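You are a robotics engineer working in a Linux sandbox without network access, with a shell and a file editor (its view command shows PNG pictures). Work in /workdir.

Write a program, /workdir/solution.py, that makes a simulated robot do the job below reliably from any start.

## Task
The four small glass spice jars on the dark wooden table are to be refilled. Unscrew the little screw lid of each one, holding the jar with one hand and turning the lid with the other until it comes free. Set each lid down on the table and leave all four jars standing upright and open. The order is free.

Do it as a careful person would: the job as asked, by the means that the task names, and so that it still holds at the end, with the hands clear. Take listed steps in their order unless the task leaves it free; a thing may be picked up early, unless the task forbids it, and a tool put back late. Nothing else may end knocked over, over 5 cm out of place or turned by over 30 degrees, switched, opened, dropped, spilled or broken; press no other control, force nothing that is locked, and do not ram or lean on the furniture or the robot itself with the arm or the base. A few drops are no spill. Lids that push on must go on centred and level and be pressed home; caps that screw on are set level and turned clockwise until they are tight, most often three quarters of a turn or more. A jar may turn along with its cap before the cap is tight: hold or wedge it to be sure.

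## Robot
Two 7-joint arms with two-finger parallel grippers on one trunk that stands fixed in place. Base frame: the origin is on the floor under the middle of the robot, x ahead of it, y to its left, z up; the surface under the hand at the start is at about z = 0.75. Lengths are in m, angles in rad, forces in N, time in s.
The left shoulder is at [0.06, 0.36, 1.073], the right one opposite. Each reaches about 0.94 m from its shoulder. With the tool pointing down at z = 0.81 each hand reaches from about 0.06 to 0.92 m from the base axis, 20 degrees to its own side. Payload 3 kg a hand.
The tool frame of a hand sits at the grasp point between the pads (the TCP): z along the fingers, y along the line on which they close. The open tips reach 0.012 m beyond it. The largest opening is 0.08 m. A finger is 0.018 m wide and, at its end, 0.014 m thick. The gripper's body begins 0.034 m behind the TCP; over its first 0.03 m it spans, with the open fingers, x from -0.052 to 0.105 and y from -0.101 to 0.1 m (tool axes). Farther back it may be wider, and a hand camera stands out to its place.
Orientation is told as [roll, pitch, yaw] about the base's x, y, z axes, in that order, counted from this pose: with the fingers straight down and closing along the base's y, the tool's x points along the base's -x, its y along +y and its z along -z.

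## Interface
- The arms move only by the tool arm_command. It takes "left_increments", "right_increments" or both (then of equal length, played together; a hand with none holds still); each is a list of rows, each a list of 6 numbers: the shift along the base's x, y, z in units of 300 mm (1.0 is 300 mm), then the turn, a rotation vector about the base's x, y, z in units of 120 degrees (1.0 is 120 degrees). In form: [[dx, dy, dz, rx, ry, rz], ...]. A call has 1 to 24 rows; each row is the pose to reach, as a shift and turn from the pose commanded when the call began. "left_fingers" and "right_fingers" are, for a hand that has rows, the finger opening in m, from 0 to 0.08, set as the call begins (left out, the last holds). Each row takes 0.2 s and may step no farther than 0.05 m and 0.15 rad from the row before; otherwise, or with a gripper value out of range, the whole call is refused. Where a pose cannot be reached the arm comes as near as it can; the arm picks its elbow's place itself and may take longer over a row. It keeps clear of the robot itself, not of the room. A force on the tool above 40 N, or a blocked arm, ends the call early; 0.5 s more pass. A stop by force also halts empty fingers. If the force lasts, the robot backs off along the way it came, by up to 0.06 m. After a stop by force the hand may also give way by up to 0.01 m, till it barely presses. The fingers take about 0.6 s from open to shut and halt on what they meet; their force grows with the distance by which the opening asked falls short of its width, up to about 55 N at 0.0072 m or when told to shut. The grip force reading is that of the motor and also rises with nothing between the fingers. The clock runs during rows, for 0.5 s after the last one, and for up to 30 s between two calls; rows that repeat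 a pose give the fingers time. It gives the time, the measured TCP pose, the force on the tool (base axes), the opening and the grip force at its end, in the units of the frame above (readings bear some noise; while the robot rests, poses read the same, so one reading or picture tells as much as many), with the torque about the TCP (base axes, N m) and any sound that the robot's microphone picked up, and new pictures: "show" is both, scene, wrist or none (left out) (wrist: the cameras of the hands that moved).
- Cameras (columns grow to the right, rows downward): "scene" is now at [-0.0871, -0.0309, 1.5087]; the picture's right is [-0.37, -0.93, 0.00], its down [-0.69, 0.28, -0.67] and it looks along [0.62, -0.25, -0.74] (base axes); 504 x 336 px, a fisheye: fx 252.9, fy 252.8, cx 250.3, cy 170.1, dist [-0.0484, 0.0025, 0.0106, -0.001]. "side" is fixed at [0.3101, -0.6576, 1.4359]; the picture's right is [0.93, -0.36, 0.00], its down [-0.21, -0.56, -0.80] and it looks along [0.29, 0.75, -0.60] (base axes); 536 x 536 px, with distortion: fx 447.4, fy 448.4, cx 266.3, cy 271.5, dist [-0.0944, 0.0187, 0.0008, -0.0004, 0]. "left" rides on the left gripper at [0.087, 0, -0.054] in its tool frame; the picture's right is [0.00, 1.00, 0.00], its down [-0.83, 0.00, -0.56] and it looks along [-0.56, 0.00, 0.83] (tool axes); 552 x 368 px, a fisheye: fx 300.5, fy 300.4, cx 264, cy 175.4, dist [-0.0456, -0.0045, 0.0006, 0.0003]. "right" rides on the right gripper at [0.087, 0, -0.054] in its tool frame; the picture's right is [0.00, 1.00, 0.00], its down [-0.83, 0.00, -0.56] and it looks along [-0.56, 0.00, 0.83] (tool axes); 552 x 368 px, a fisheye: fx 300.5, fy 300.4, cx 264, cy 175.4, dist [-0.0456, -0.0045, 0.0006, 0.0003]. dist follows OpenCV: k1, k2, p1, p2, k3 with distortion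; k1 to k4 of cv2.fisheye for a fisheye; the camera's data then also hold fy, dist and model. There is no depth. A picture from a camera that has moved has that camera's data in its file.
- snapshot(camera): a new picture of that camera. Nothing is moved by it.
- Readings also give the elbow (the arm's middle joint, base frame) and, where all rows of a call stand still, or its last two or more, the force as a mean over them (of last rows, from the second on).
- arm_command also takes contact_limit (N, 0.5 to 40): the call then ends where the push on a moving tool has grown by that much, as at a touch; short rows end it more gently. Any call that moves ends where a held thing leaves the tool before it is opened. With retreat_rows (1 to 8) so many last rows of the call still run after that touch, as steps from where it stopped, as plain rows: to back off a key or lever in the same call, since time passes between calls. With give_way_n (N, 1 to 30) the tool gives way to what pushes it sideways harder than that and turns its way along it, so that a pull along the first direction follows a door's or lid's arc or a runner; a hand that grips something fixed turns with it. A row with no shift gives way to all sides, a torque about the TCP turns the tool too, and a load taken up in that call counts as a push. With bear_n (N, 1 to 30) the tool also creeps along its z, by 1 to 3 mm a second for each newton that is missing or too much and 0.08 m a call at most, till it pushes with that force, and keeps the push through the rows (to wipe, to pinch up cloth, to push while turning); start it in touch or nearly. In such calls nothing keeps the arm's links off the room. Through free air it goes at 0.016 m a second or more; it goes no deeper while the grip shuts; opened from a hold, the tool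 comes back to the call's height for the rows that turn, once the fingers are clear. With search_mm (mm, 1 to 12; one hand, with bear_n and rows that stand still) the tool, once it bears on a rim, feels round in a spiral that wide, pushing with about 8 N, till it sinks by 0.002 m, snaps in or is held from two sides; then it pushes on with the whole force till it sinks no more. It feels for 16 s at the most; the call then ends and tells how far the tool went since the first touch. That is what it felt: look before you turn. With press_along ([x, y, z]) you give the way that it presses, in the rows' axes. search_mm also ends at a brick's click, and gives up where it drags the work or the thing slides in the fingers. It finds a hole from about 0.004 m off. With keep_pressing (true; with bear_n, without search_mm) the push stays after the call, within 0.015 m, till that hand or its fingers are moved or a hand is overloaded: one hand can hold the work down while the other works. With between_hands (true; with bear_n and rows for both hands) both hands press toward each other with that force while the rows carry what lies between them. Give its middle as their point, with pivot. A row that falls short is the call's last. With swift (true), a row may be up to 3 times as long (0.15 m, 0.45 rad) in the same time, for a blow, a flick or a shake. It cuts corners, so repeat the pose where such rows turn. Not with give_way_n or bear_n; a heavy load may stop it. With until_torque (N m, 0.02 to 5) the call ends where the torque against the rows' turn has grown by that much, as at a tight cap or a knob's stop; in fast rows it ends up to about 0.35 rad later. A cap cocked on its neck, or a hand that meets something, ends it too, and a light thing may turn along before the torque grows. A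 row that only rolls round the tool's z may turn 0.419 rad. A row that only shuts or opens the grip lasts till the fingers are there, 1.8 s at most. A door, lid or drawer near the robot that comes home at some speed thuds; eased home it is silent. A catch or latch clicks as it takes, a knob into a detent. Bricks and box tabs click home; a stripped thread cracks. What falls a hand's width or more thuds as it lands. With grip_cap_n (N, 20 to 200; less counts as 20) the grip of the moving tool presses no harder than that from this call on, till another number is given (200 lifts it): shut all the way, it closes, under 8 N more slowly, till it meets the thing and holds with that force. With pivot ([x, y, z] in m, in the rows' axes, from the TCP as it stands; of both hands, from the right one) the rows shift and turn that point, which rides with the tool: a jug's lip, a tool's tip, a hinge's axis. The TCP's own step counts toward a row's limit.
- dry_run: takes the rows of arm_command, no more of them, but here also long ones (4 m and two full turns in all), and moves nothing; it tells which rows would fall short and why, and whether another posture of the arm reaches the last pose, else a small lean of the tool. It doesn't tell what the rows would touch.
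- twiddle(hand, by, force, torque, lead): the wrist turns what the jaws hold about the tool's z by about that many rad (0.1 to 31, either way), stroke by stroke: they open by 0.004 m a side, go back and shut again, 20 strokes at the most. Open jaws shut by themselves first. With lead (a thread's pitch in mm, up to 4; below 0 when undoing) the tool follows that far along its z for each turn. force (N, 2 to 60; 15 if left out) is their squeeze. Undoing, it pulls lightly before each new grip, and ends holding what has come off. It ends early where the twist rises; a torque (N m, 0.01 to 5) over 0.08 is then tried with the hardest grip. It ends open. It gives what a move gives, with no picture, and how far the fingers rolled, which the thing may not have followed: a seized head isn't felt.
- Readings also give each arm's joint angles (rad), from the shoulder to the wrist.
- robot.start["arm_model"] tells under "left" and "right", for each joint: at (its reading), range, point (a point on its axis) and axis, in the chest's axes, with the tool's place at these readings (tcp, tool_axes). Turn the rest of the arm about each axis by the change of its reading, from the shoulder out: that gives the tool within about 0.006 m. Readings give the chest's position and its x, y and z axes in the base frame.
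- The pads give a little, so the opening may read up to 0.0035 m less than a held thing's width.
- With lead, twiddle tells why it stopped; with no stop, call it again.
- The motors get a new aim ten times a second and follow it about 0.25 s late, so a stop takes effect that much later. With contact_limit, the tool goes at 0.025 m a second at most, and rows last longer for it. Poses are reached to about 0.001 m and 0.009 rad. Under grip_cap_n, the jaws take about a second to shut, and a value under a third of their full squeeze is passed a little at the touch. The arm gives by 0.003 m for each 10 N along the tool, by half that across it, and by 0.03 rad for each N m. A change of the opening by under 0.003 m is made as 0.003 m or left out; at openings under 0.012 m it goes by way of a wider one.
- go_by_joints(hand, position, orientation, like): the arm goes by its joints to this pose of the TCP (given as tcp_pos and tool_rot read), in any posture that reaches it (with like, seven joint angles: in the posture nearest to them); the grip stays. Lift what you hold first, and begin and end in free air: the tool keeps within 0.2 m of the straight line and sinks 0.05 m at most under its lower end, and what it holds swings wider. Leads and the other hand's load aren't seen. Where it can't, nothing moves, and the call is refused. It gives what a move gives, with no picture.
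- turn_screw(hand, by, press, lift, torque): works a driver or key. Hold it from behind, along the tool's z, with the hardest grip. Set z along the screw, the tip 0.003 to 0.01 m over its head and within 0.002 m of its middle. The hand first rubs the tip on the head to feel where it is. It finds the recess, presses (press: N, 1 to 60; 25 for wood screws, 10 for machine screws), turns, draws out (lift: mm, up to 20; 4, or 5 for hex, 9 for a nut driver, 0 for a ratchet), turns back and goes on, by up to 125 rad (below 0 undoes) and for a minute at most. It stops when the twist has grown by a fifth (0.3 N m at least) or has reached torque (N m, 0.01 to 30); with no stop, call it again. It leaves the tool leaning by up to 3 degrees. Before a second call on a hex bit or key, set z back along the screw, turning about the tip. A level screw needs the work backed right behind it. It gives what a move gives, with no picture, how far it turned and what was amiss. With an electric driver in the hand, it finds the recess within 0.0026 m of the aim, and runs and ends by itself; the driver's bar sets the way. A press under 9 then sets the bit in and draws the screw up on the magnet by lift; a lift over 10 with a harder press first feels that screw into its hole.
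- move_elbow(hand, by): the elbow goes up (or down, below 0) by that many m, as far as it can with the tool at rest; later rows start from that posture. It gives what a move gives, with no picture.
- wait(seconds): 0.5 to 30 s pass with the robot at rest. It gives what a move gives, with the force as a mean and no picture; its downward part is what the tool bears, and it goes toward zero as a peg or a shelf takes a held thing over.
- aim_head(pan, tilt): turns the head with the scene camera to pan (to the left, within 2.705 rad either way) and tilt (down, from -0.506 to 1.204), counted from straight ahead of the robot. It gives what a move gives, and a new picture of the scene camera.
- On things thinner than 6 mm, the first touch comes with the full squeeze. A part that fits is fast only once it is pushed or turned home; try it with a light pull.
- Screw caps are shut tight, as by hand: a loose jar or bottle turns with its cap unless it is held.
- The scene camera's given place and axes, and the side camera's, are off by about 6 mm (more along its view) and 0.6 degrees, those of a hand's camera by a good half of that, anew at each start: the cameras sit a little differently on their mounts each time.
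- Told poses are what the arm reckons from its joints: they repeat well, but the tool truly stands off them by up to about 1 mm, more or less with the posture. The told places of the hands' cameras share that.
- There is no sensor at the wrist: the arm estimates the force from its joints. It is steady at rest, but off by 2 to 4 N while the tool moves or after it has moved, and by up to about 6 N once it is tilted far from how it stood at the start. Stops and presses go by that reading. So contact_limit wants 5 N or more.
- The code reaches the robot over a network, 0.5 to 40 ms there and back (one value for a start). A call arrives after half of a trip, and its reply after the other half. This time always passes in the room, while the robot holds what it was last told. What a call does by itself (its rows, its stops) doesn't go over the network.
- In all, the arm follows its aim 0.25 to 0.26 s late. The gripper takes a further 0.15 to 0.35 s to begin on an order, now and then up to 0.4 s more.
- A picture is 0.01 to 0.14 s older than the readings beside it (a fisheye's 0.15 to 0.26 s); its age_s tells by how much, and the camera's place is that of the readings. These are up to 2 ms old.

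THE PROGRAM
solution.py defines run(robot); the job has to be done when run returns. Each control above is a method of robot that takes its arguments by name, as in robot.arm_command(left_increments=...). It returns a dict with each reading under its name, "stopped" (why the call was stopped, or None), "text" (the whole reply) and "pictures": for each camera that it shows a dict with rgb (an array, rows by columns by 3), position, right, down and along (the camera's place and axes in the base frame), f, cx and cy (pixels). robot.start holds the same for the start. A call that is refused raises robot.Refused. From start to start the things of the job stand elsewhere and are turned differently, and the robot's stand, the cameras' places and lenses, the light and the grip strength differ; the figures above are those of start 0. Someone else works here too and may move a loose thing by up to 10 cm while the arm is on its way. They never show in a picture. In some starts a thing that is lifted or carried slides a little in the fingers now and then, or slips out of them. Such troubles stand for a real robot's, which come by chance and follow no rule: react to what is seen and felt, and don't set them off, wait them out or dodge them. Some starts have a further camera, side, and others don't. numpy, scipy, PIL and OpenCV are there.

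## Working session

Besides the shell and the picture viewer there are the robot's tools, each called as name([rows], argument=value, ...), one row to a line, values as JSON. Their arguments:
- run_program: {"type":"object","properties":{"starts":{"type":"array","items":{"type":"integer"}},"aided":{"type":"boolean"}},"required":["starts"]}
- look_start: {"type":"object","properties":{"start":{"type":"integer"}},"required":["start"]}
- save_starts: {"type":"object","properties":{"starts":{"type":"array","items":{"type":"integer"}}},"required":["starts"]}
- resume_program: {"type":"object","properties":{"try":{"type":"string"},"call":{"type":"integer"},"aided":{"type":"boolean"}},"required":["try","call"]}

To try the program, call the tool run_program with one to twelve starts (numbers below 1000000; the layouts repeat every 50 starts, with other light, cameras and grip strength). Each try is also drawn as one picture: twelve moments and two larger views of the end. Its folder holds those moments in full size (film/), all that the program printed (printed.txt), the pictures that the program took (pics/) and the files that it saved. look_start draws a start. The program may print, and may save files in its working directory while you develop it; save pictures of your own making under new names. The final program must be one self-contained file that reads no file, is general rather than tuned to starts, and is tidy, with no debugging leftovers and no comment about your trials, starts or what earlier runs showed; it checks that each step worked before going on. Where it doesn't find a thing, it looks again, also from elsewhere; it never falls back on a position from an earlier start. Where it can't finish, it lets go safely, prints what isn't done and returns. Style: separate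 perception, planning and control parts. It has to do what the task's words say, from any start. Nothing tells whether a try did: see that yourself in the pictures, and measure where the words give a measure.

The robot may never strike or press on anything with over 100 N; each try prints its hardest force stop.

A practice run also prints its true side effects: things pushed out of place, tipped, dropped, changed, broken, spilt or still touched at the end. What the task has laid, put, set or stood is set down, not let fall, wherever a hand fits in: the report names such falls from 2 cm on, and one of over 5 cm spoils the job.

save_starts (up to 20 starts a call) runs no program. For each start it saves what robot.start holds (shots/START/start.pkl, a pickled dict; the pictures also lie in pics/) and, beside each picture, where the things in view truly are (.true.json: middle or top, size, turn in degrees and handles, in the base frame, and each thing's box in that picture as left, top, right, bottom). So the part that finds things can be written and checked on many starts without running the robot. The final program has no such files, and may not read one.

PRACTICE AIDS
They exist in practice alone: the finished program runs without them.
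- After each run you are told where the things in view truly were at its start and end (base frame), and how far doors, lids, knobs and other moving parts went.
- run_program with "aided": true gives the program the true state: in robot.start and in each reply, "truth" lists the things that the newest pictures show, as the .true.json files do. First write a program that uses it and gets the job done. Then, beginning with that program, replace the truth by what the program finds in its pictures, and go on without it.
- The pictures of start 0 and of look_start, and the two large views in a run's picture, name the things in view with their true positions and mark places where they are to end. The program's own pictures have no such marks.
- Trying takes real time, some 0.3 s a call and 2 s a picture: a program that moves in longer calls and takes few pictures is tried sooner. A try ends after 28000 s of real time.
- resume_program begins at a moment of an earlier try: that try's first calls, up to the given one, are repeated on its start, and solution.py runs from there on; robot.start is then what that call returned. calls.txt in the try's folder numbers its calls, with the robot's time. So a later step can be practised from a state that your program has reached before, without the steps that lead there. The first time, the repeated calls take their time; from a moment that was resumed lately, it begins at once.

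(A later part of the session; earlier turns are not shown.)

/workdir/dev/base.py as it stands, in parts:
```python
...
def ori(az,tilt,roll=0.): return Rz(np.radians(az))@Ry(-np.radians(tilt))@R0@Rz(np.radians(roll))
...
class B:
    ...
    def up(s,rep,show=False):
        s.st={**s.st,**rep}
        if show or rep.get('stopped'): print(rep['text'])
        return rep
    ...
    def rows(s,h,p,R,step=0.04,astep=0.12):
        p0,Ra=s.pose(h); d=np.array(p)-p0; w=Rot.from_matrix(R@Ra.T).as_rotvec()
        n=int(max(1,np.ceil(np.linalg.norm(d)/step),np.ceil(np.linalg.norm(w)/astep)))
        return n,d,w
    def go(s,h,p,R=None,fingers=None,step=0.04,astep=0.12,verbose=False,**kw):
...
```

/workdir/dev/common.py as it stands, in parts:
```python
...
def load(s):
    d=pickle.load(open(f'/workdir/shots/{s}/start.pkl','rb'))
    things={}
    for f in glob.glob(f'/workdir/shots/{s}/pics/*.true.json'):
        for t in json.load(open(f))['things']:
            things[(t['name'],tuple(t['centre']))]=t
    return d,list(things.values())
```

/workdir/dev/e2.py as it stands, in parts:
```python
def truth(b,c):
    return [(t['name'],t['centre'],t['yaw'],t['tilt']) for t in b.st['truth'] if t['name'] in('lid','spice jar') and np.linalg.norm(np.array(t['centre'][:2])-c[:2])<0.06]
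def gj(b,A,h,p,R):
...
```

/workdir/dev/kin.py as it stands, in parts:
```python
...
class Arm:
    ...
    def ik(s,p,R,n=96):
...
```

```bash
cd /workdir; sed 's/ q=\[[^]]*\]//; s/spice jar/J/' runs/004_start7/printed.txt | cut -c1-290 | head -46; ls runs/004_start7/pics
```

```text
like [-0.11  0.28 -0.14  2.41  1.35  1.68  0.44]
time: 2.5
left_tcp_pos: [0.5868, 0.1787, 1.0263]
left_tool_rot: [0.0, 0.0, 0.0]
left_force: [2.0, 0.6, 0.5]
left_ft_torque: [-0.03, 0.16, -0.04]
left_gripper_width: 0.0801
left_grasp_force: 0.2
left_j
t=2.5 right p=[0.4937, -0.2594, 0.9597] r=[0.012, 1.534, -1.557] F=[-1.7, 0.4, 1.3] T=[-0.07, 0.05, -0.23] w=0.0801 g=0.0
t=4.2 right p=[0.4946, -0.2589, 0.8133] r=[0.075, 1.538, -1.494] F=[-0.6, 1.5, 2.3] T=[-0.13, 0.06, -0.04] w=0.0801 g=0.0
t=5.6 right p=[0.4935, -0.2258, 0.8129] r=[0.03, 1.536, -1.548] F=[0.2, -2.3, 1.6] T=[-0.12, 0.02, -0.08] w=0.0801 g=0.0
t=7.4 right p=[0.4936, -0.2258, 0.813] r=[0.011, 1.536, -1.567] F=[-0.2, -2.1, 1.5] T=[-0.08, 0.05, -0.13] w=0.0413 g=44.2 [('J', [0.494, -0.224, 0.8], 105.0, 0), ('lid', [0.494, -0.224, 0.845], 105.0, 0)]
like [ 0.28  0.64  0.68  1.62 -0.09  0.96 -1.38]
time: 10.4
left_tcp_pos: [0.4934, -0.1846, 0.9704]
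left_tool_rot: [0.0, -0.311, -2.276]
left_force: [2.5, 2.2, -0.7]
left_ft_torque: [-0.15, 0.43, -0.07]
left_gripper_width: 0.0801
left_grasp_force: 0
t=10.4 left p=[0.4934, -0.1846, 0.9704] r=[0.0, -0.311, -2.276] F=[2.5, 2.2, -0.7] T=[-0.15, 0.43, -0.07] w=0.0801 g=0.0
t=11.7 left p=[0.4946, -0.2082, 0.9001] r=[0.0, -0.319, -2.258] F=[1.5, -0.1, -0.5] T=[0.06, 0.22, 0.01] w=0.0598 g=0.0
t=13.4 left p=[0.4929, -0.2249, 0.847] r=[-0.005, -0.312, -2.276] F=[1.2, 0.1, 0.0] T=[0.06, 0.17, -0.11] w=0.0598 g=0.1
shut t=15.1 left p=[0.4937, -0.2247, 0.8474] r=[0.002, -0.311, -2.278] F=[1.6, -0.6, 0.9] T=[0.1, 0.14, -0.13] w=0.0392 g=44.0 [('J', [0.494, -0.224, 0.8], 105.0, 0), ('lid', [0.494, -0.224, 0.845], 105.0, 0)]
   t=16.0 left p=[0.4934, -0.2245, 0.8474] r=[0.002, -0.311, -2.208] F=[1.5, 0.9, 1.5] T=[-0.03, 0.27, -0.7] w=0.0392 g=43.9 [-0.08, -0.05, 0.53] [('J', [0.494, -0.224, 0.8], 106.0, 0), ('lid', [0.494, -0.224, 0.845], 109.0, 0)]
   t=16.9 left p=[0.4933, -0.2246, 0.8474] r=[0.002, -0.311, -2.119] F=[1.4, -0.5, 0.4] T=[0.05, 0.2, -0.65] w=0.0392 g=43.9 [-0.1, -0.04, 0.5] [('J', [0.494, -0.224, 0.8], 106.0, 0), ('lid', [0.494, -0.224, 0.845], 114.0, 0)]
   t=17.8 left p=[0.4937, -0.2237, 0.8475] r=[0.002, -0.312, -2.025] F=[0.6, -0.8, 0.2] T=[-0.04, 0.13, -0.52] w=0.0392 g=43.6 [-0.17, 0.01, 0.38] [('J', [0.494, -0.224, 0.8], 106.0, 0), ('lid', [0.494, -0.223, 0.845], 119.0, 0)]
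   t=18.8 left p=[0.4936, -0.2241, 0.8475] r=[0.0, -0.311, -1.934] F=[1.6, -1.4, -0.2] T=[0.03, 0.21, -0.39] w=0.0392 g=44.2 [-0.1, -0.01, 0.25] [('J', [0.494, -0.224, 0.8], 105.0, 0), ('lid', [0.494, -0.224, 0.845], 124.0, 0)]
turned t=21.1 left p=[0.4937, -0.2242, 0.8481] r=[-0.002, -0.312, -0.874] F=[0.3, -1.1, 1.8] T=[0.0, 0.13, -0.02] w=0.0392 g=43.5 [-0.09, 0.07, -0.11] [0.9, 0.4, 0.7] [('J', [0.494, -0.224, 0.8], 105.0, 0), ('lid', [0.494, -0.224, 0.845], -175.0, 0)]
  pull t=22.2 left p=[0.4939, -0.2241, 0.8496] r=[0.0, -0.311, -0.876] F=[1.4, -1.3, -4.4] T=[0.0, 0.05, -0.01] w=0.0392 g=44.1 [-0.4, 0.6, 5.0] [('J', [0.495, -0.223, 0.801], 105.0, 0), ('lid', [0.495, -0.223, 0.847], -175.0, 0)]
shut t=28.8 left p=[0.4939, -0.2247, 0.8478] r=[-0.004, -0.311, -2.274] F=[1.2, 1.9, -1.0] T=[-0.23, 0.17, 0.08] w=0.0388 g=43.9 [('J', [0.494, -0.224, 0.8], 105.0, 0), ('lid', [0.494, -0.224, 0.845], -175.0, 0)]
turned t=31.7 left p=[0.4941, -0.2241, 0.8484] r=[-0.007, -0.312, -0.875] F=[1.1, -0.1, -0.1] T=[-0.23, 0.26, -0.09] w=0.0388 g=44.4 [-0.12, 0.07, -0.22] [0.0, 0.7, 0.9] [('J', [0.495, -0.223, 0.8], 105.0, 0), ('lid', [0.495, -0.223, 0.846], -95.0, 0)]
  pull t=32.8 left p=[0.4938, -0.2241, 0.85] r=[-0.003, -0.311, -0.878] F=[2.0, -1.1, -6.3] T=[-0.11, 0.21, -0.03] w=0.0388 g=43.2 [-0.9, 0.6, 5.8] [('J', [0.495, -0.223, 0.801], 105.0, 0), ('lid', [0.495, -0.223, 0.848], -95.0, 0)]
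shut t=39.5 left p=[0.4943, -0.224, 0.8485] r=[0.0, -0.313, -2.272] F=[3.5, -0.5, -0.8] T=[0.21, 0.52, -0.07] w=0.0392 g=44.4 [('J', [0.494, -0.224, 0.8], 105.0, 0), ('lid', [0.494, -0.224, 0.846], -95.0, 0)]
turned t=42.4 left p=[0.4937, -0.2245, 0.8494] r=[-0.002, -0.311, -0.874] F=[0.4, -1.0, 0.0] T=[-0.05, 0.15, 0.05] w=0.0392 g=43.9 [-0.12, -0.11, -0.31] [-0.4, 1.3, 2.7] [('J', [0.495, -0.224, 0.8], 105.0, 0), ('lid', [0.495, -0.224, 0.847], -15.0, 0)]
  pull t=43.5 left p=[0.4941, -0.2242, 0.8507] r=[-0.002, -0.311, -0.876] F=[1.3, -1.0, -6.1] T=[-0.14, 0.12, 0.06] w=0.0392 g=43.7 [-1.8, 1.1, 6.7] [('J', [0.495, -0.224, 0.801], 105.0, 0), ('lid', [0.495, -0.224, 0.849], -15.0, 0)]
shut t=50.2 left p=[0.4943, -0.2239, 0.849] r=[0.002, -0.309, -2.272] F=[1.7, -0.5, -0.3] T=[-0.01, 0.22, -0.15] w=0.0388 g=44.0 [('J', [0.494, -0.224, 0.8], 105.0, 0), ('lid', [0.494, -0.224, 0.847], -15.0, 0)]
turned t=53.1 left p=[0.4942, -0.2243, 0.8504] r=[0.0, -0.316, -0.876] F=[-0.5, -0.9, 1.0] T=[0.13, 0.07, 0.18] w=0.0388 g=43.9 [-0.16, -0.12, -0.21] [0.6, -1.0, 1.7] [('J', [0.495, -0.224, 0.8], 105.0, 0), ('lid', [0.495, -0.224, 0.849], 65.0, 0)]
  pull t=54.2 left p=[0.4941, -0.2241, 0.8539] r=[0.0, -0.316, -0.878] F=[0.4, -0.1, 1.9] T=[0.07, 0.11, 0.1] w=0.0388 g=44.4 [-1.1, -0.7, 1.6] [('J', [0.494, -0.224, 0.8], 105.0, 0), ('lid', [0.495, -0.224, 0.852], 65.0, 0)]
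shut t=60.8 left p=[0.4941, -0.2242, 0.8503] r=[0.0, -0.312, -2.272] F=[2.0, 2.2, -1.0] T=[-0.29, 0.27, -0.25] w=0.0392 g=43.8 [('J', [0.494, -0.224, 0.8], 105.0, 0), ('lid', [0.494, -0.224, 0.848], 65.0, 0)]
turned t=63.7 left p=[0.494, -0.2244, 0.8514] r=[0.003, -0.311, -0.876] F=[0.0, -0.2, -0.8] T=[-0.08, 0.0, 0.06] w=0.0392 g=44.0 [-0.18, -0.12, -0.19] [-0.2, -0.8, 1.7] [('J', [0.494, -0.224, 0.8], 105.0, 0), ('lid', [0.495, -0.224, 0.849], 145.0, 0)]
  pull t=64.8 left p=[0.4939, -0.2246, 0.8551] r=[0.002, -0.311, -0.876] F=[0.5, -0.1, -0.5] T=[-0.07, 0.05, 0.04] w=0.0392 g=44.2 [-0.9, -0.6, 1.5] [('J', [0.494, -0.224, 0.8], 105.0, 0), ('lid', [0.495, -0.224, 0.853], 145.0, 0)]
shut t=71.2 left p=[0.4939, -0.224, 0.8509] r=[-0.002, -0.314, -2.274] F=[1.9, 1.5, 0.4] T=[-0.12, 0.26, -0.07] w=0.0388 g=43.8 [('J', [0.494, -0.224, 0.8], 105.0, 0), ('lid', [0.494, -0.224, 0.848], 145.0, 0)]
turned t=74.2 left p=[0.4936, -0.223, 0.8519] r=[0.014, -0.313, -0.904] F=[-0.5, 3.3, 0.2] T=[0.16, -0.2, -0.65] w=0.0385 g=43.7 [-0.2, 0.52, 0.43] [0.2, -2.3, 2.5] [('J', [0.494, -0.221, 0.801], 154.0, 4), ('lid', [0.495, -0.224, 0.848], -163.0, 4)]
  pull t=75.3 left p=[0.494, -0.2245, 0.8554] r=[-0.002, -0.312, -0.878] F=[-0.4, -0.3, 0.9] T=[0.14, 0.1, 0.04] w=0.0385 g=43.4 [1.2, -1.7, 2.5] [('J', [0.495, -0.221, 0.801], 153.0, 4), ('lid', [0.496, -0.225, 0.852], -162.0, 4)]
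000_left.json
000_left.png
000_right.json
000_right.png
000_scene.json
000_scene.png
000_side.json
000_side.png
003_right.json
003_right.png
010_left.json
010_left.png
012_side.json
012_side.png
013_right.json
013_right.png
021_side.json
021_side.png
022_right.json
022_right.png
092_side.json
092_side.png
093_right.json
093_right.png
094_left.json
094_left.png
```

View /workdir/runs/004_start7/film.png

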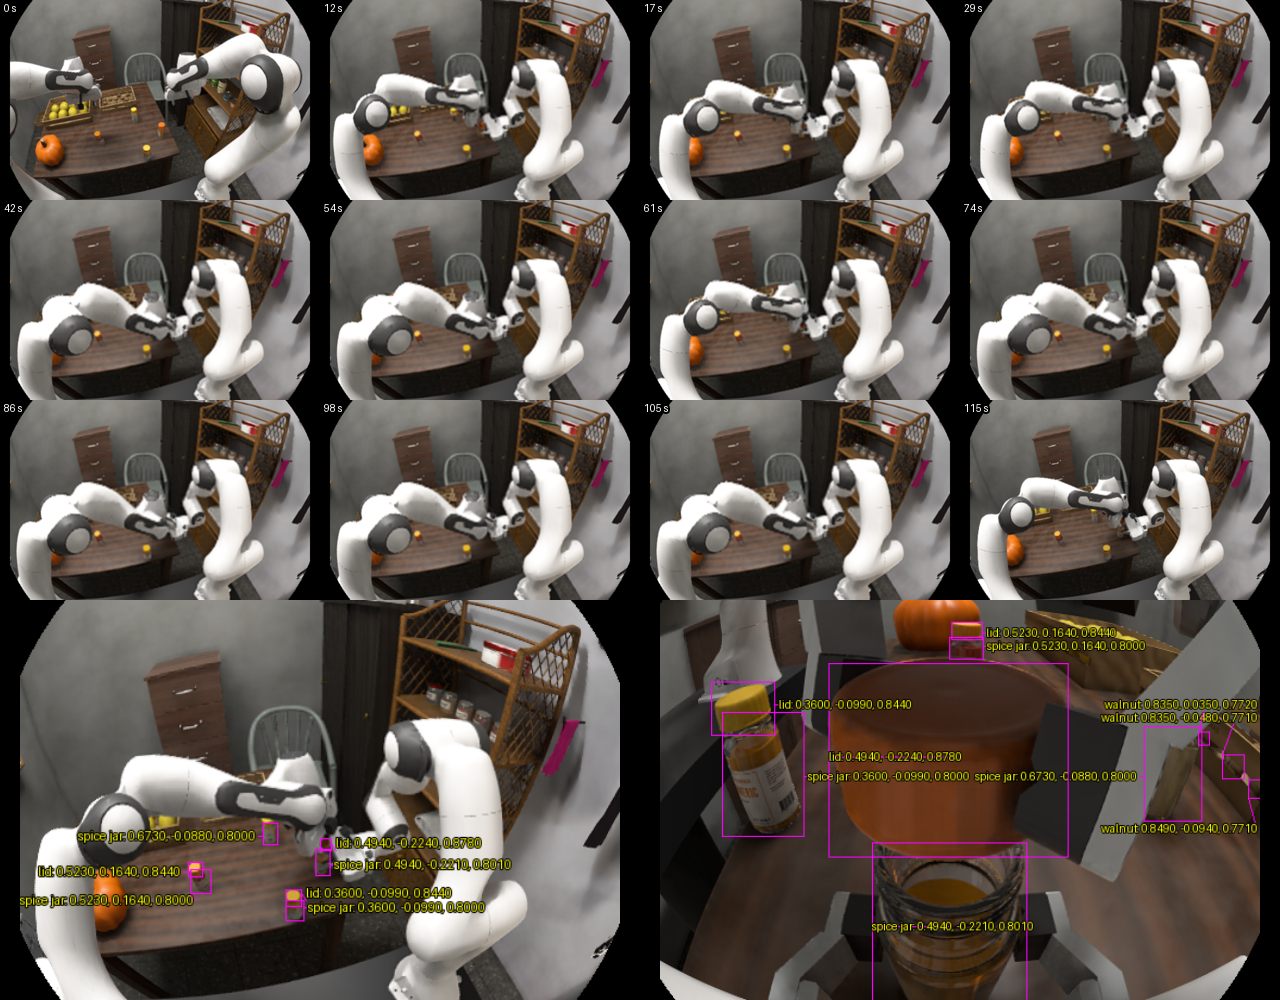

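```bash
cd /workdir/dev; cat > show.py <<'E'
import sys, cv2, numpy as np, glob
d=sys.argv[1]; nc=int(sys.argv[2]); ims=[]
for n in sys.argv[3:]:
    for f in sorted(glob.glob(f'/workdir/runs/{d}*/pics/{n}*.png')):
        im=cv2.imread(f); c=np.zeros((368,552,3),np.uint8)
        if im.shape[0]>368: im=cv2.resize(im,(368,368),interpolation=cv2.INTER_AREA)
        c[:im.shape[0],:im.shape[1]]=im[:368,:552]; cv2.putText(c,f.split('/')[-1][:-4],(5,18),0,0.6,(0,255,0),2); ims.append(c)
while len(ims)%nc: ims.append(ims[0]*0)
cv2.imwrite('/workdir/dev/t.png',np.vstack([np.hstack(ims[i:i+nc]) for i in range(0,len(ims),nc)]))
E
python3 show.py 004 3 003 010 012 013 021 022 092 093 094
```

```text
(no output)
```

View /workdir/dev/t.png

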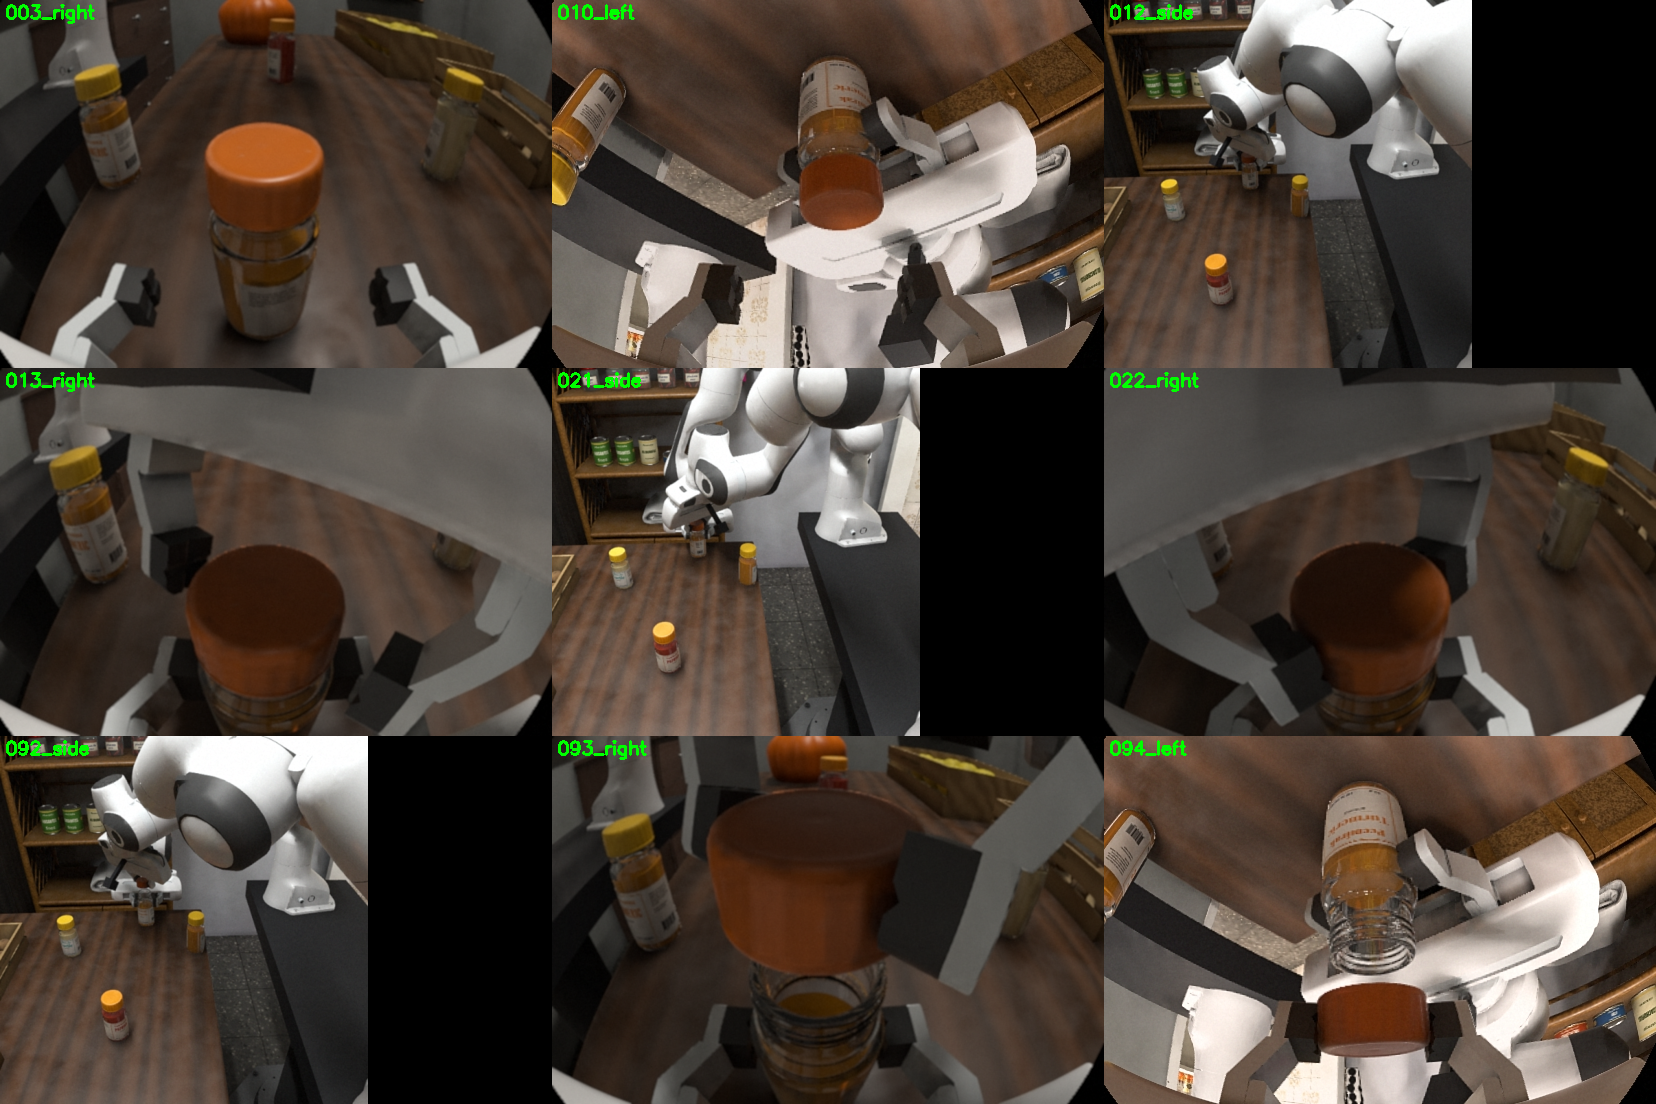

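```bash
cd /workdir; grep -o '^like.*\|t=[0-9.]* [a-z]* p=[^]]*]\| q=[^]]*]' runs/004_start7/printed.txt | paste -s | sed 's/\tt=/\nt=/g; s/\tlike/\nlike/g' | head -20; cd dev; python3 -c "
from kin import *; from base import *; from common import *
np.set_printoptions(precision=2,suppress=True,linewidth=170)
d,T=load(7); a=Arm(d,'left')
def track(a,q,poses):
    for p,R in poses:
        Q=a.ik(np.array(p),R,1500); q=Q[np.linalg.norm(Q-q,axis=1).argmin()]
    return q
c=np.array([0.494,-0.224,0.85])
print(track(a,np.array([0.396, 0.915, 0.62, 1.478, -0.225, 0.834, -1.326]),[(c,ori(230+k,18)) for k in range(10,81,10)]), '[0.869, 0.705, 0.066, 1.724, -0.14, 0.407, 0.155]')
print(track(a,np.array([0.869, 0.705, 0.066, 1.724, -0.14, 0.407, 0.155]),[(c,ori(310-k,18)) for k in range(10,81,10)]), '[0.387, 0.915, 0.63, 1.482, -0.237, 0.833, -1.316]')
for h,s in (('left',1),('right',-1)):
    a=Arm(d,h); print(track(a,np.array(d[h+'_joint angles']),[([0.44,s*0.38,1.22],ori(-s*30,-6))]))
"
cat > e3.py <<'E'
def run(robot):
    b=B(robot); A={h:Arm(b.st,h) for h in('left','right')}; log=[]
    def rec(tag,rep):
        log.append(dict(tag=tag,pictures=rep['pictures'],truth=rep.get('truth'),state={k:v for k,v in b.st.items() if k not in('pictures','truth','text')}))
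    def both(T,**kw):
        D={h:b.rows(h,*T[h]) for h in T}; n=min(24,max(v[0] for v in D.values()))
        return b.up(robot.arm_command(**{h+'_increments':[np.r_[d*k/n/0.3,w*k/n/np.radians(120)].tolist() for k in range(1,n+1)] for h,(_,d,w) in D.items()},**kw))
    rec('start',robot.start)
    PARK={h:([0.44,s*0.38,1.22],ori(-s*30,-6)) for h,s in(('left',1),('right',-1))}
    both(PARK); both(PARK)
    b.up(robot.aim_head(pan=0,tilt=0.85))
    rec('park',both(PARK,show='both'))
    jars=[np.array(t['centre']) for t in log[0]['truth']+log[1]['truth'] if t['name']=='spice jar']
    for h,s in(('left',1),('right',-1)):
        c=min(jars,key=lambda j:np.linalg.norm(j[:2]-[0.5,s*0.1]))
        for az in (20,-50,-120):
            b.go(h,[c[0],c[1],0.96],ori(s*az,0))
            rec('cal',b.up(robot.snapshot(camera=h)))
        b.go(h,*PARK[h])
    import os
    print([ (l['tag'],[t['centre'][:2] for t in l['truth'] if t['name']=='spice jar']) for l in (log[0],log[-1])])
    pickle.dump(log,open('log.pkl','wb'))
E
cat base.py kin.py e3.py > ../solution.py
```

```text
like [-0.11  0.28 -0.14  2.41  1.35  1.68  0.44]
t=2.5 right p=[0.4937, -0.2594, 0.9597]	 q=[-0.136, 0.278, -0.12, 2.407, 1.34, 1.679, 0.436]
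t=4.2 right p=[0.4946, -0.2589, 0.8133]	 q=[-0.155, 0.696, -0.084, 2.227, 1.358, 1.637, 0.201]
t=5.6 right p=[0.4935, -0.2258, 0.8129]	 q=[-0.101, 0.682, -0.063, 2.258, 1.431, 1.604, 0.192]
t=7.4 right p=[0.4936, -0.2258, 0.813]	 q=[-0.101, 0.682, -0.063, 2.258, 1.431, 1.604, 0.194]
like [ 0.28  0.64  0.68  1.62 -0.09  0.96 -1.38]
t=10.4 left p=[0.4934, -0.1846, 0.9704]	 q=[0.297, 0.632, 0.658, 1.613, -0.075, 0.958, -1.388]
t=11.7 left p=[0.4946, -0.2082, 0.9001]	 q=[0.374, 0.78, 0.606, 1.557, -0.127, 0.862, -1.356]
t=13.4 left p=[0.4929, -0.2249, 0.847]	 q=[0.438, 0.902, 0.565, 1.478, -0.168, 0.824, -1.356]
t=15.1 left p=[0.4937, -0.2247, 0.8474]	 q=[0.438, 0.899, 0.564, 1.484, -0.171, 0.815, -1.356]
t=16.0 left p=[0.4934, -0.2245, 0.8474]	 q=[0.443, 0.885, 0.552, 1.508, -0.161, 0.78, -1.293]
t=16.9 left p=[0.4933, -0.2246, 0.8474]	 q=[0.454, 0.867, 0.534, 1.536, -0.147, 0.735, -1.211]
t=17.8 left p=[0.4937, -0.2237, 0.8475]	 q=[0.464, 0.848, 0.513, 1.566, -0.134, 0.688, -1.126]
t=18.8 left p=[0.4936, -0.2241, 0.8475]	 q=[0.483, 0.833, 0.489, 1.59, -0.124, 0.648, -1.038]
t=21.1 left p=[0.4937, -0.2242, 0.8481]	 q=[0.915, 0.714, 0.017, 1.724, -0.068, 0.393, 0.11]
t=22.2 left p=[0.4939, -0.2241, 0.8496]	 q=[0.915, 0.71, 0.017, 1.724, -0.07, 0.396, 0.11]
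t=28.8 left p=[0.4939, -0.2247, 0.8478]	 q=[0.424, 0.908, 0.583, 1.478, -0.19, 0.826, -1.344]
t=31.7 left p=[0.4941, -0.2241, 0.8484]	 q=[0.894, 0.714, 0.04, 1.724, -0.087, 0.394, 0.119]
t=32.8 left p=[0.4938, -0.2241, 0.85]	 q=[0.895, 0.71, 0.038, 1.724, -0.089, 0.398, 0.119]
t=39.5 left p=[0.4943, -0.224, 0.8485]	 q=[0.41, 0.911, 0.599, 1.482, -0.206, 0.822, -1.333]
[ 0.89  0.71  0.04  1.73 -0.1   0.39  0.14] [0.869, 0.705, 0.066, 1.724, -0.14, 0.407, 0.155]
[ 0.4   0.91  0.62  1.49 -0.22  0.82 -1.32] [0.387, 0.915, 0.63, 1.482, -0.237, 0.833, -1.316]
[ 0.21 -0.51 -0.18  2.17 -0.13  1.57 -0.46]
[ 0.08 -0.5  -0.08  2.17 -0.09  1.56 -0.5 ]
```

run_program(starts=[34,19], aided=true)

```text
start 34: the program ran to its end; ended at 29 s after 18 calls; force stops 0; side effects: none; picture: runs/005_start34/film.png
truly, at the start (base frame, m): spice jar middle [0.553, 0.056, 0.8], turned 176.0 degrees; spice jar middle [0.62, 0.165, 0.8], turned -108.0 degrees; spice jar middle [0.687, 0.481, 0.8], turned 62.0 degrees; spice jar middle [0.693, 0.324, 0.8], turned 143.0 degrees; lid middle [0.553, 0.056, 0.844], turned 176.0 degrees; pumpkin middle [0.503, 0.484, 0.837], turned -85.0 degrees; lid middle [0.62, 0.165, 0.844], turned -108.0 degrees; lid middle [0.687, 0.481, 0.844], turned 62.0 degrees; lid middle [0.693, 0.324, 0.844], turned 143.0 degrees
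truly, at the end (base frame, m): spice jar middle [0.553, 0.056, 0.8], turned 176.0 degrees; spice jar middle [0.62, 0.165, 0.8], turned -108.0 degrees; spice jar middle [0.687, 0.481, 0.8], turned 62.0 degrees; spice jar middle [0.693, 0.324, 0.8], turned 143.0 degrees; pumpkin middle [0.503, 0.484, 0.837], turned -85.0 degrees
[('start', [[0.553, 0.056], [0.62, 0.165], [0.687, 0.481], [0.693, 0.324]]), ('cal', [[0.553, 0.056], [0.62, 0.165], [0.687, 0.481], [0.693, 0.324]])]

start 19: the program ran to its end; ended at 29 s after 18 calls; force stops 0; side effects: none; picture: runs/005_start19/film.png
truly, at the start (base frame, m): spice jar middle [0.398, 0.178, 0.8], turned -100.0 degrees; spice jar middle [0.397, -0.019, 0.8], turned 76.0 degrees; spice jar middle [0.547, 0.175, 0.8], turned 123.0 degrees; spice jar middle [0.886, -0.165, 0.8], turned 143.0 degrees; lid middle [0.547, 0.175, 0.844], turned 123.0 degrees; lid middle [0.398, 0.178, 0.844], turned -100.0 degrees; lid middle [0.397, -0.019, 0.844], turned 76.0 degrees; pumpkin middle [0.429, 0.506, 0.837], turned -83.0 degrees; quince middle [0.8, 0.306, 0.795], turned -166.0 degrees; quince middle [0.787, 0.401, 0.797], turned -150.0 degrees; lid middle [0.886, -0.165, 0.844], turned 143.0 degrees; quince middle [0.776, 0.495, 0.797], turned -48.0 degrees; walnut middle [0.843, -0.031, 0.771], turned -173.0 degrees; walnut middle [0.861, -0.076, 0.771], turned 36.0 degrees; quince crate middle [0.828, 0.454, 0.8], turned -83.0 degrees; quince middle [0.892, 0.316, 0.797], turned -14.0 degrees
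truly, at the end (base frame, m): spice jar middle [0.398, 0.178, 0.8], turned -100.0 degrees; spice jar middle [0.397, -0.019, 0.8], turned 76.0 degrees; spice jar middle [0.547, 0.175, 0.8], turned 123.0 degrees; spice jar middle [0.886, -0.165, 0.8], turned 143.0 degrees; pumpkin middle [0.429, 0.506, 0.837], turned -83.0 degrees; lid middle [0.398, 0.178, 0.844], turned -100.0 degrees; lid middle [0.547, 0.175, 0.844], turned 123.0 degrees
[('start', [[0.398, 0.178], [0.397, -0.019], [0.547, 0.175], [0.886, -0.165]]), ('cal', [[0.398, 0.178], [0.397, -0.019], [0.547, 0.175], [0.886, -0.165]])]
```

```bash
cd /workdir/dev; ls ../runs/005_start34 ../runs/005_start34/pics/*.png | tr '\n' ' '; python3 -c "
import pickle,cv2,numpy as np
ims=[]
for s,k in ((34,(1,2,3,4)),(19,(1,5,6,7))):
  L=pickle.load(open(f'../runs/005_start{s}/log.pkl','rb'))
  for i in k:
    for n,p in L[i]['pictures'].items():
        if n=='side': continue
        c=np.zeros((368,552,3),np.uint8); im=p['rgb']; c[:im.shape[0],:im.shape[1]]=im; cv2.putText(c,n,(5,18),0,0.6,(0,255,0),2); ims.append(c)
  print([list(l['pictures']) for l in L])
cv2.imwrite('t.png',np.vstack([np.hstack(ims[i:i+3]) for i in range(0,len(ims),3)])[...,::-1])
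"
```

```text
../runs/005_start34/pics/000_left.png ../runs/005_start34/pics/000_right.png ../runs/005_start34/pics/000_scene.png ../runs/005_start34/pics/000_side.png ../runs/005_start34/pics/003_scene.png ../runs/005_start34/pics/004_left.png ../runs/005_start34/pics/004_right.png ../runs/005_start34/pics/004_scene.png ../runs/005_start34/pics/006_left.png ../runs/005_start34/pics/009_left.png ../runs/005_start34/pics/011_left.png ../runs/005_start34/pics/015_right.png ../runs/005_start34/pics/018_right.png ../runs/005_start34/pics/020_right.png  ../runs/005_start34: calls.txt film film.png log.pkl pics printed.txt solution.py [['scene', 'right', 'left', 'side'], ['scene', 'right', 'left'], ['left'], ['left'], ['left'], ['right'], ['right'], ['right']]
[['scene', 'right', 'left', 'side'], ['scene', 'right', 'left'], ['left'], ['left'], ['left'], ['right'], ['right'], ['right']]
```

View /workdir/dev/t.png

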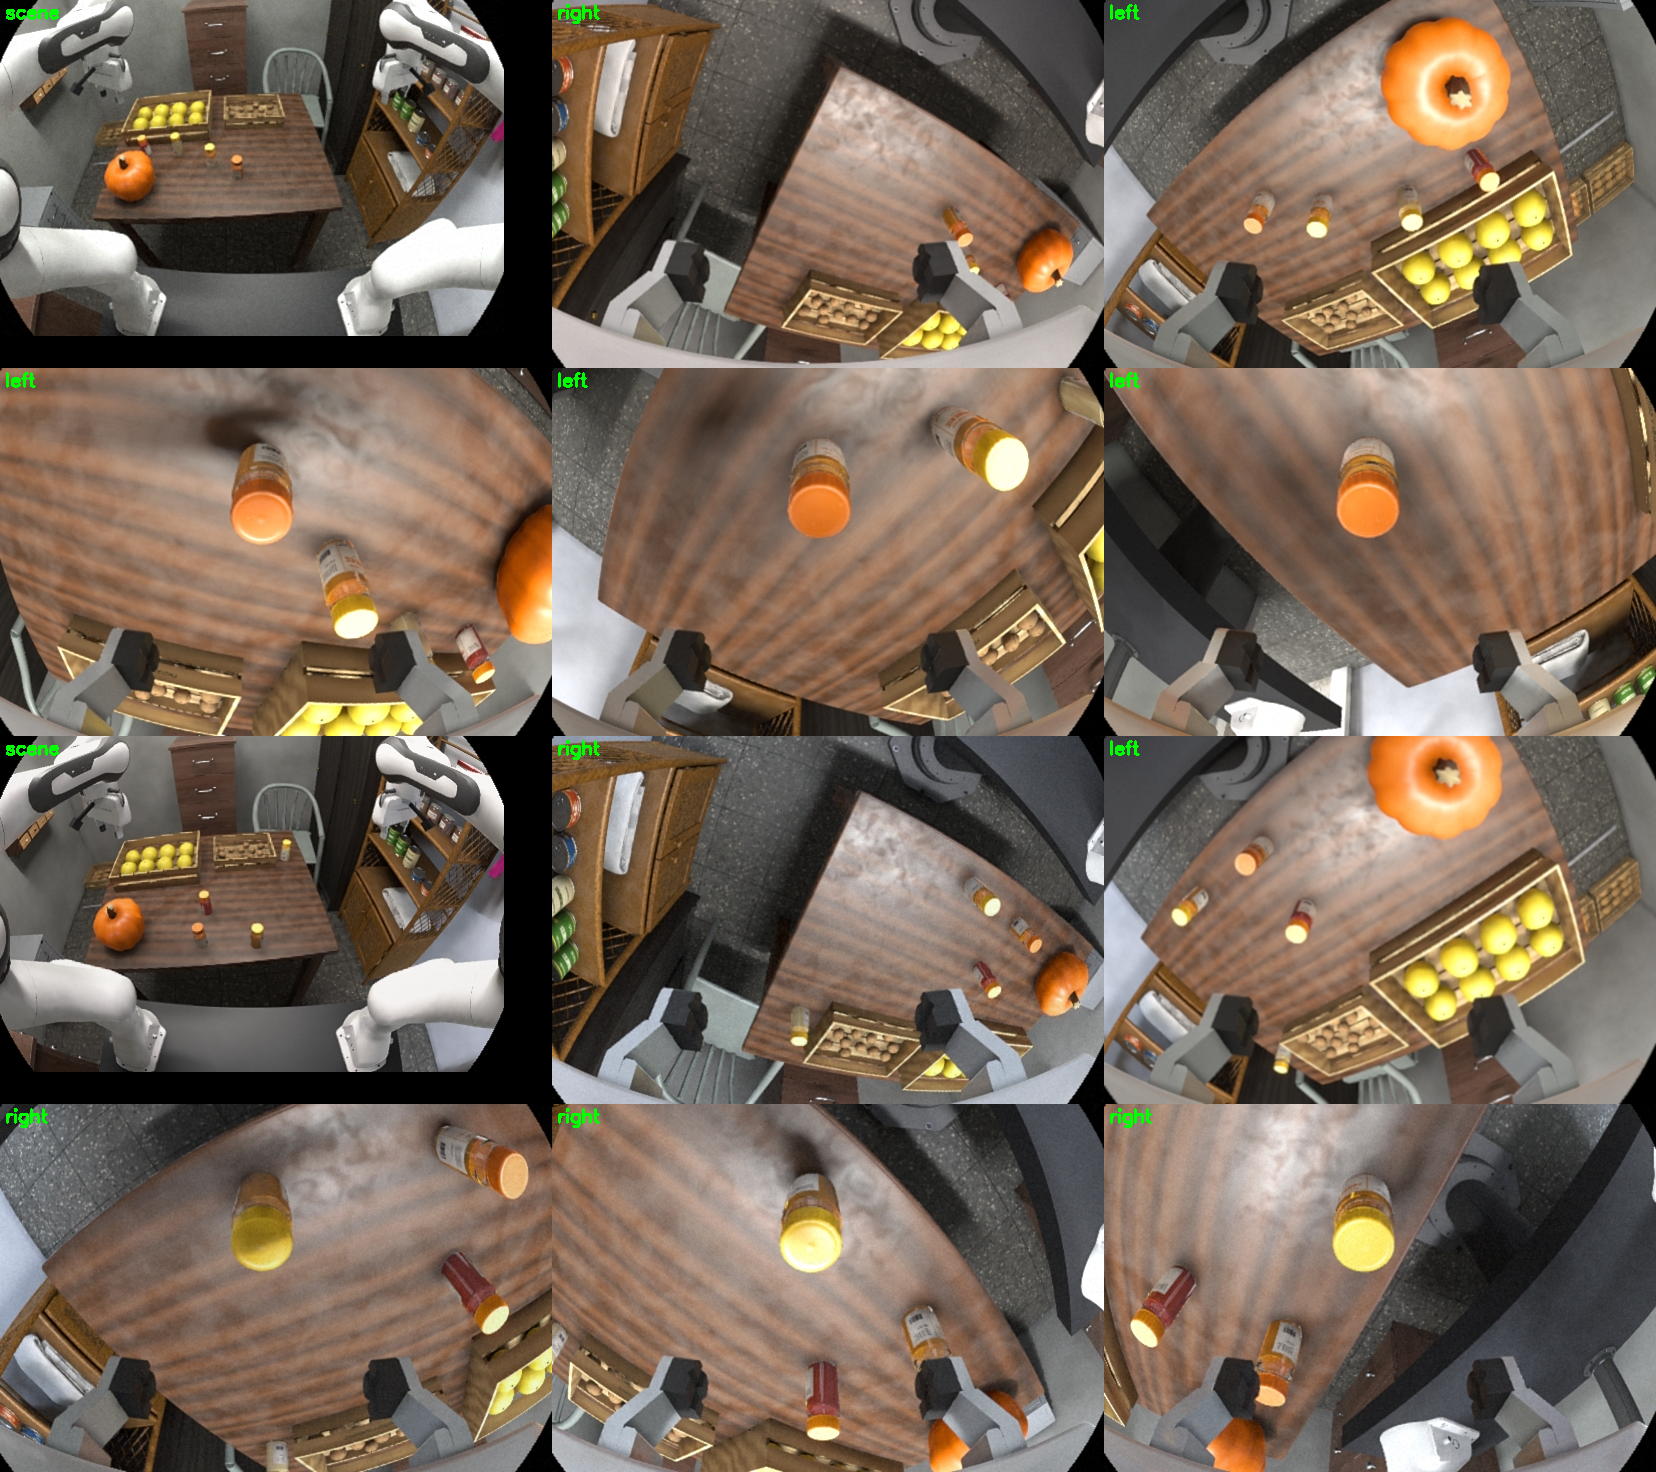

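```bash
cd /workdir/dev; sed -i "s/PARK={h:.*/PARK={'left':([0.44,0.36,1.23],ori(-20,0)),'right':([0.44,-0.30,1.23],ori(15,0))}/; /^    print(\[ (l/d" e3.py; cat base.py kin.py e3.py > ../solution.py
```

```text
(no output)
```

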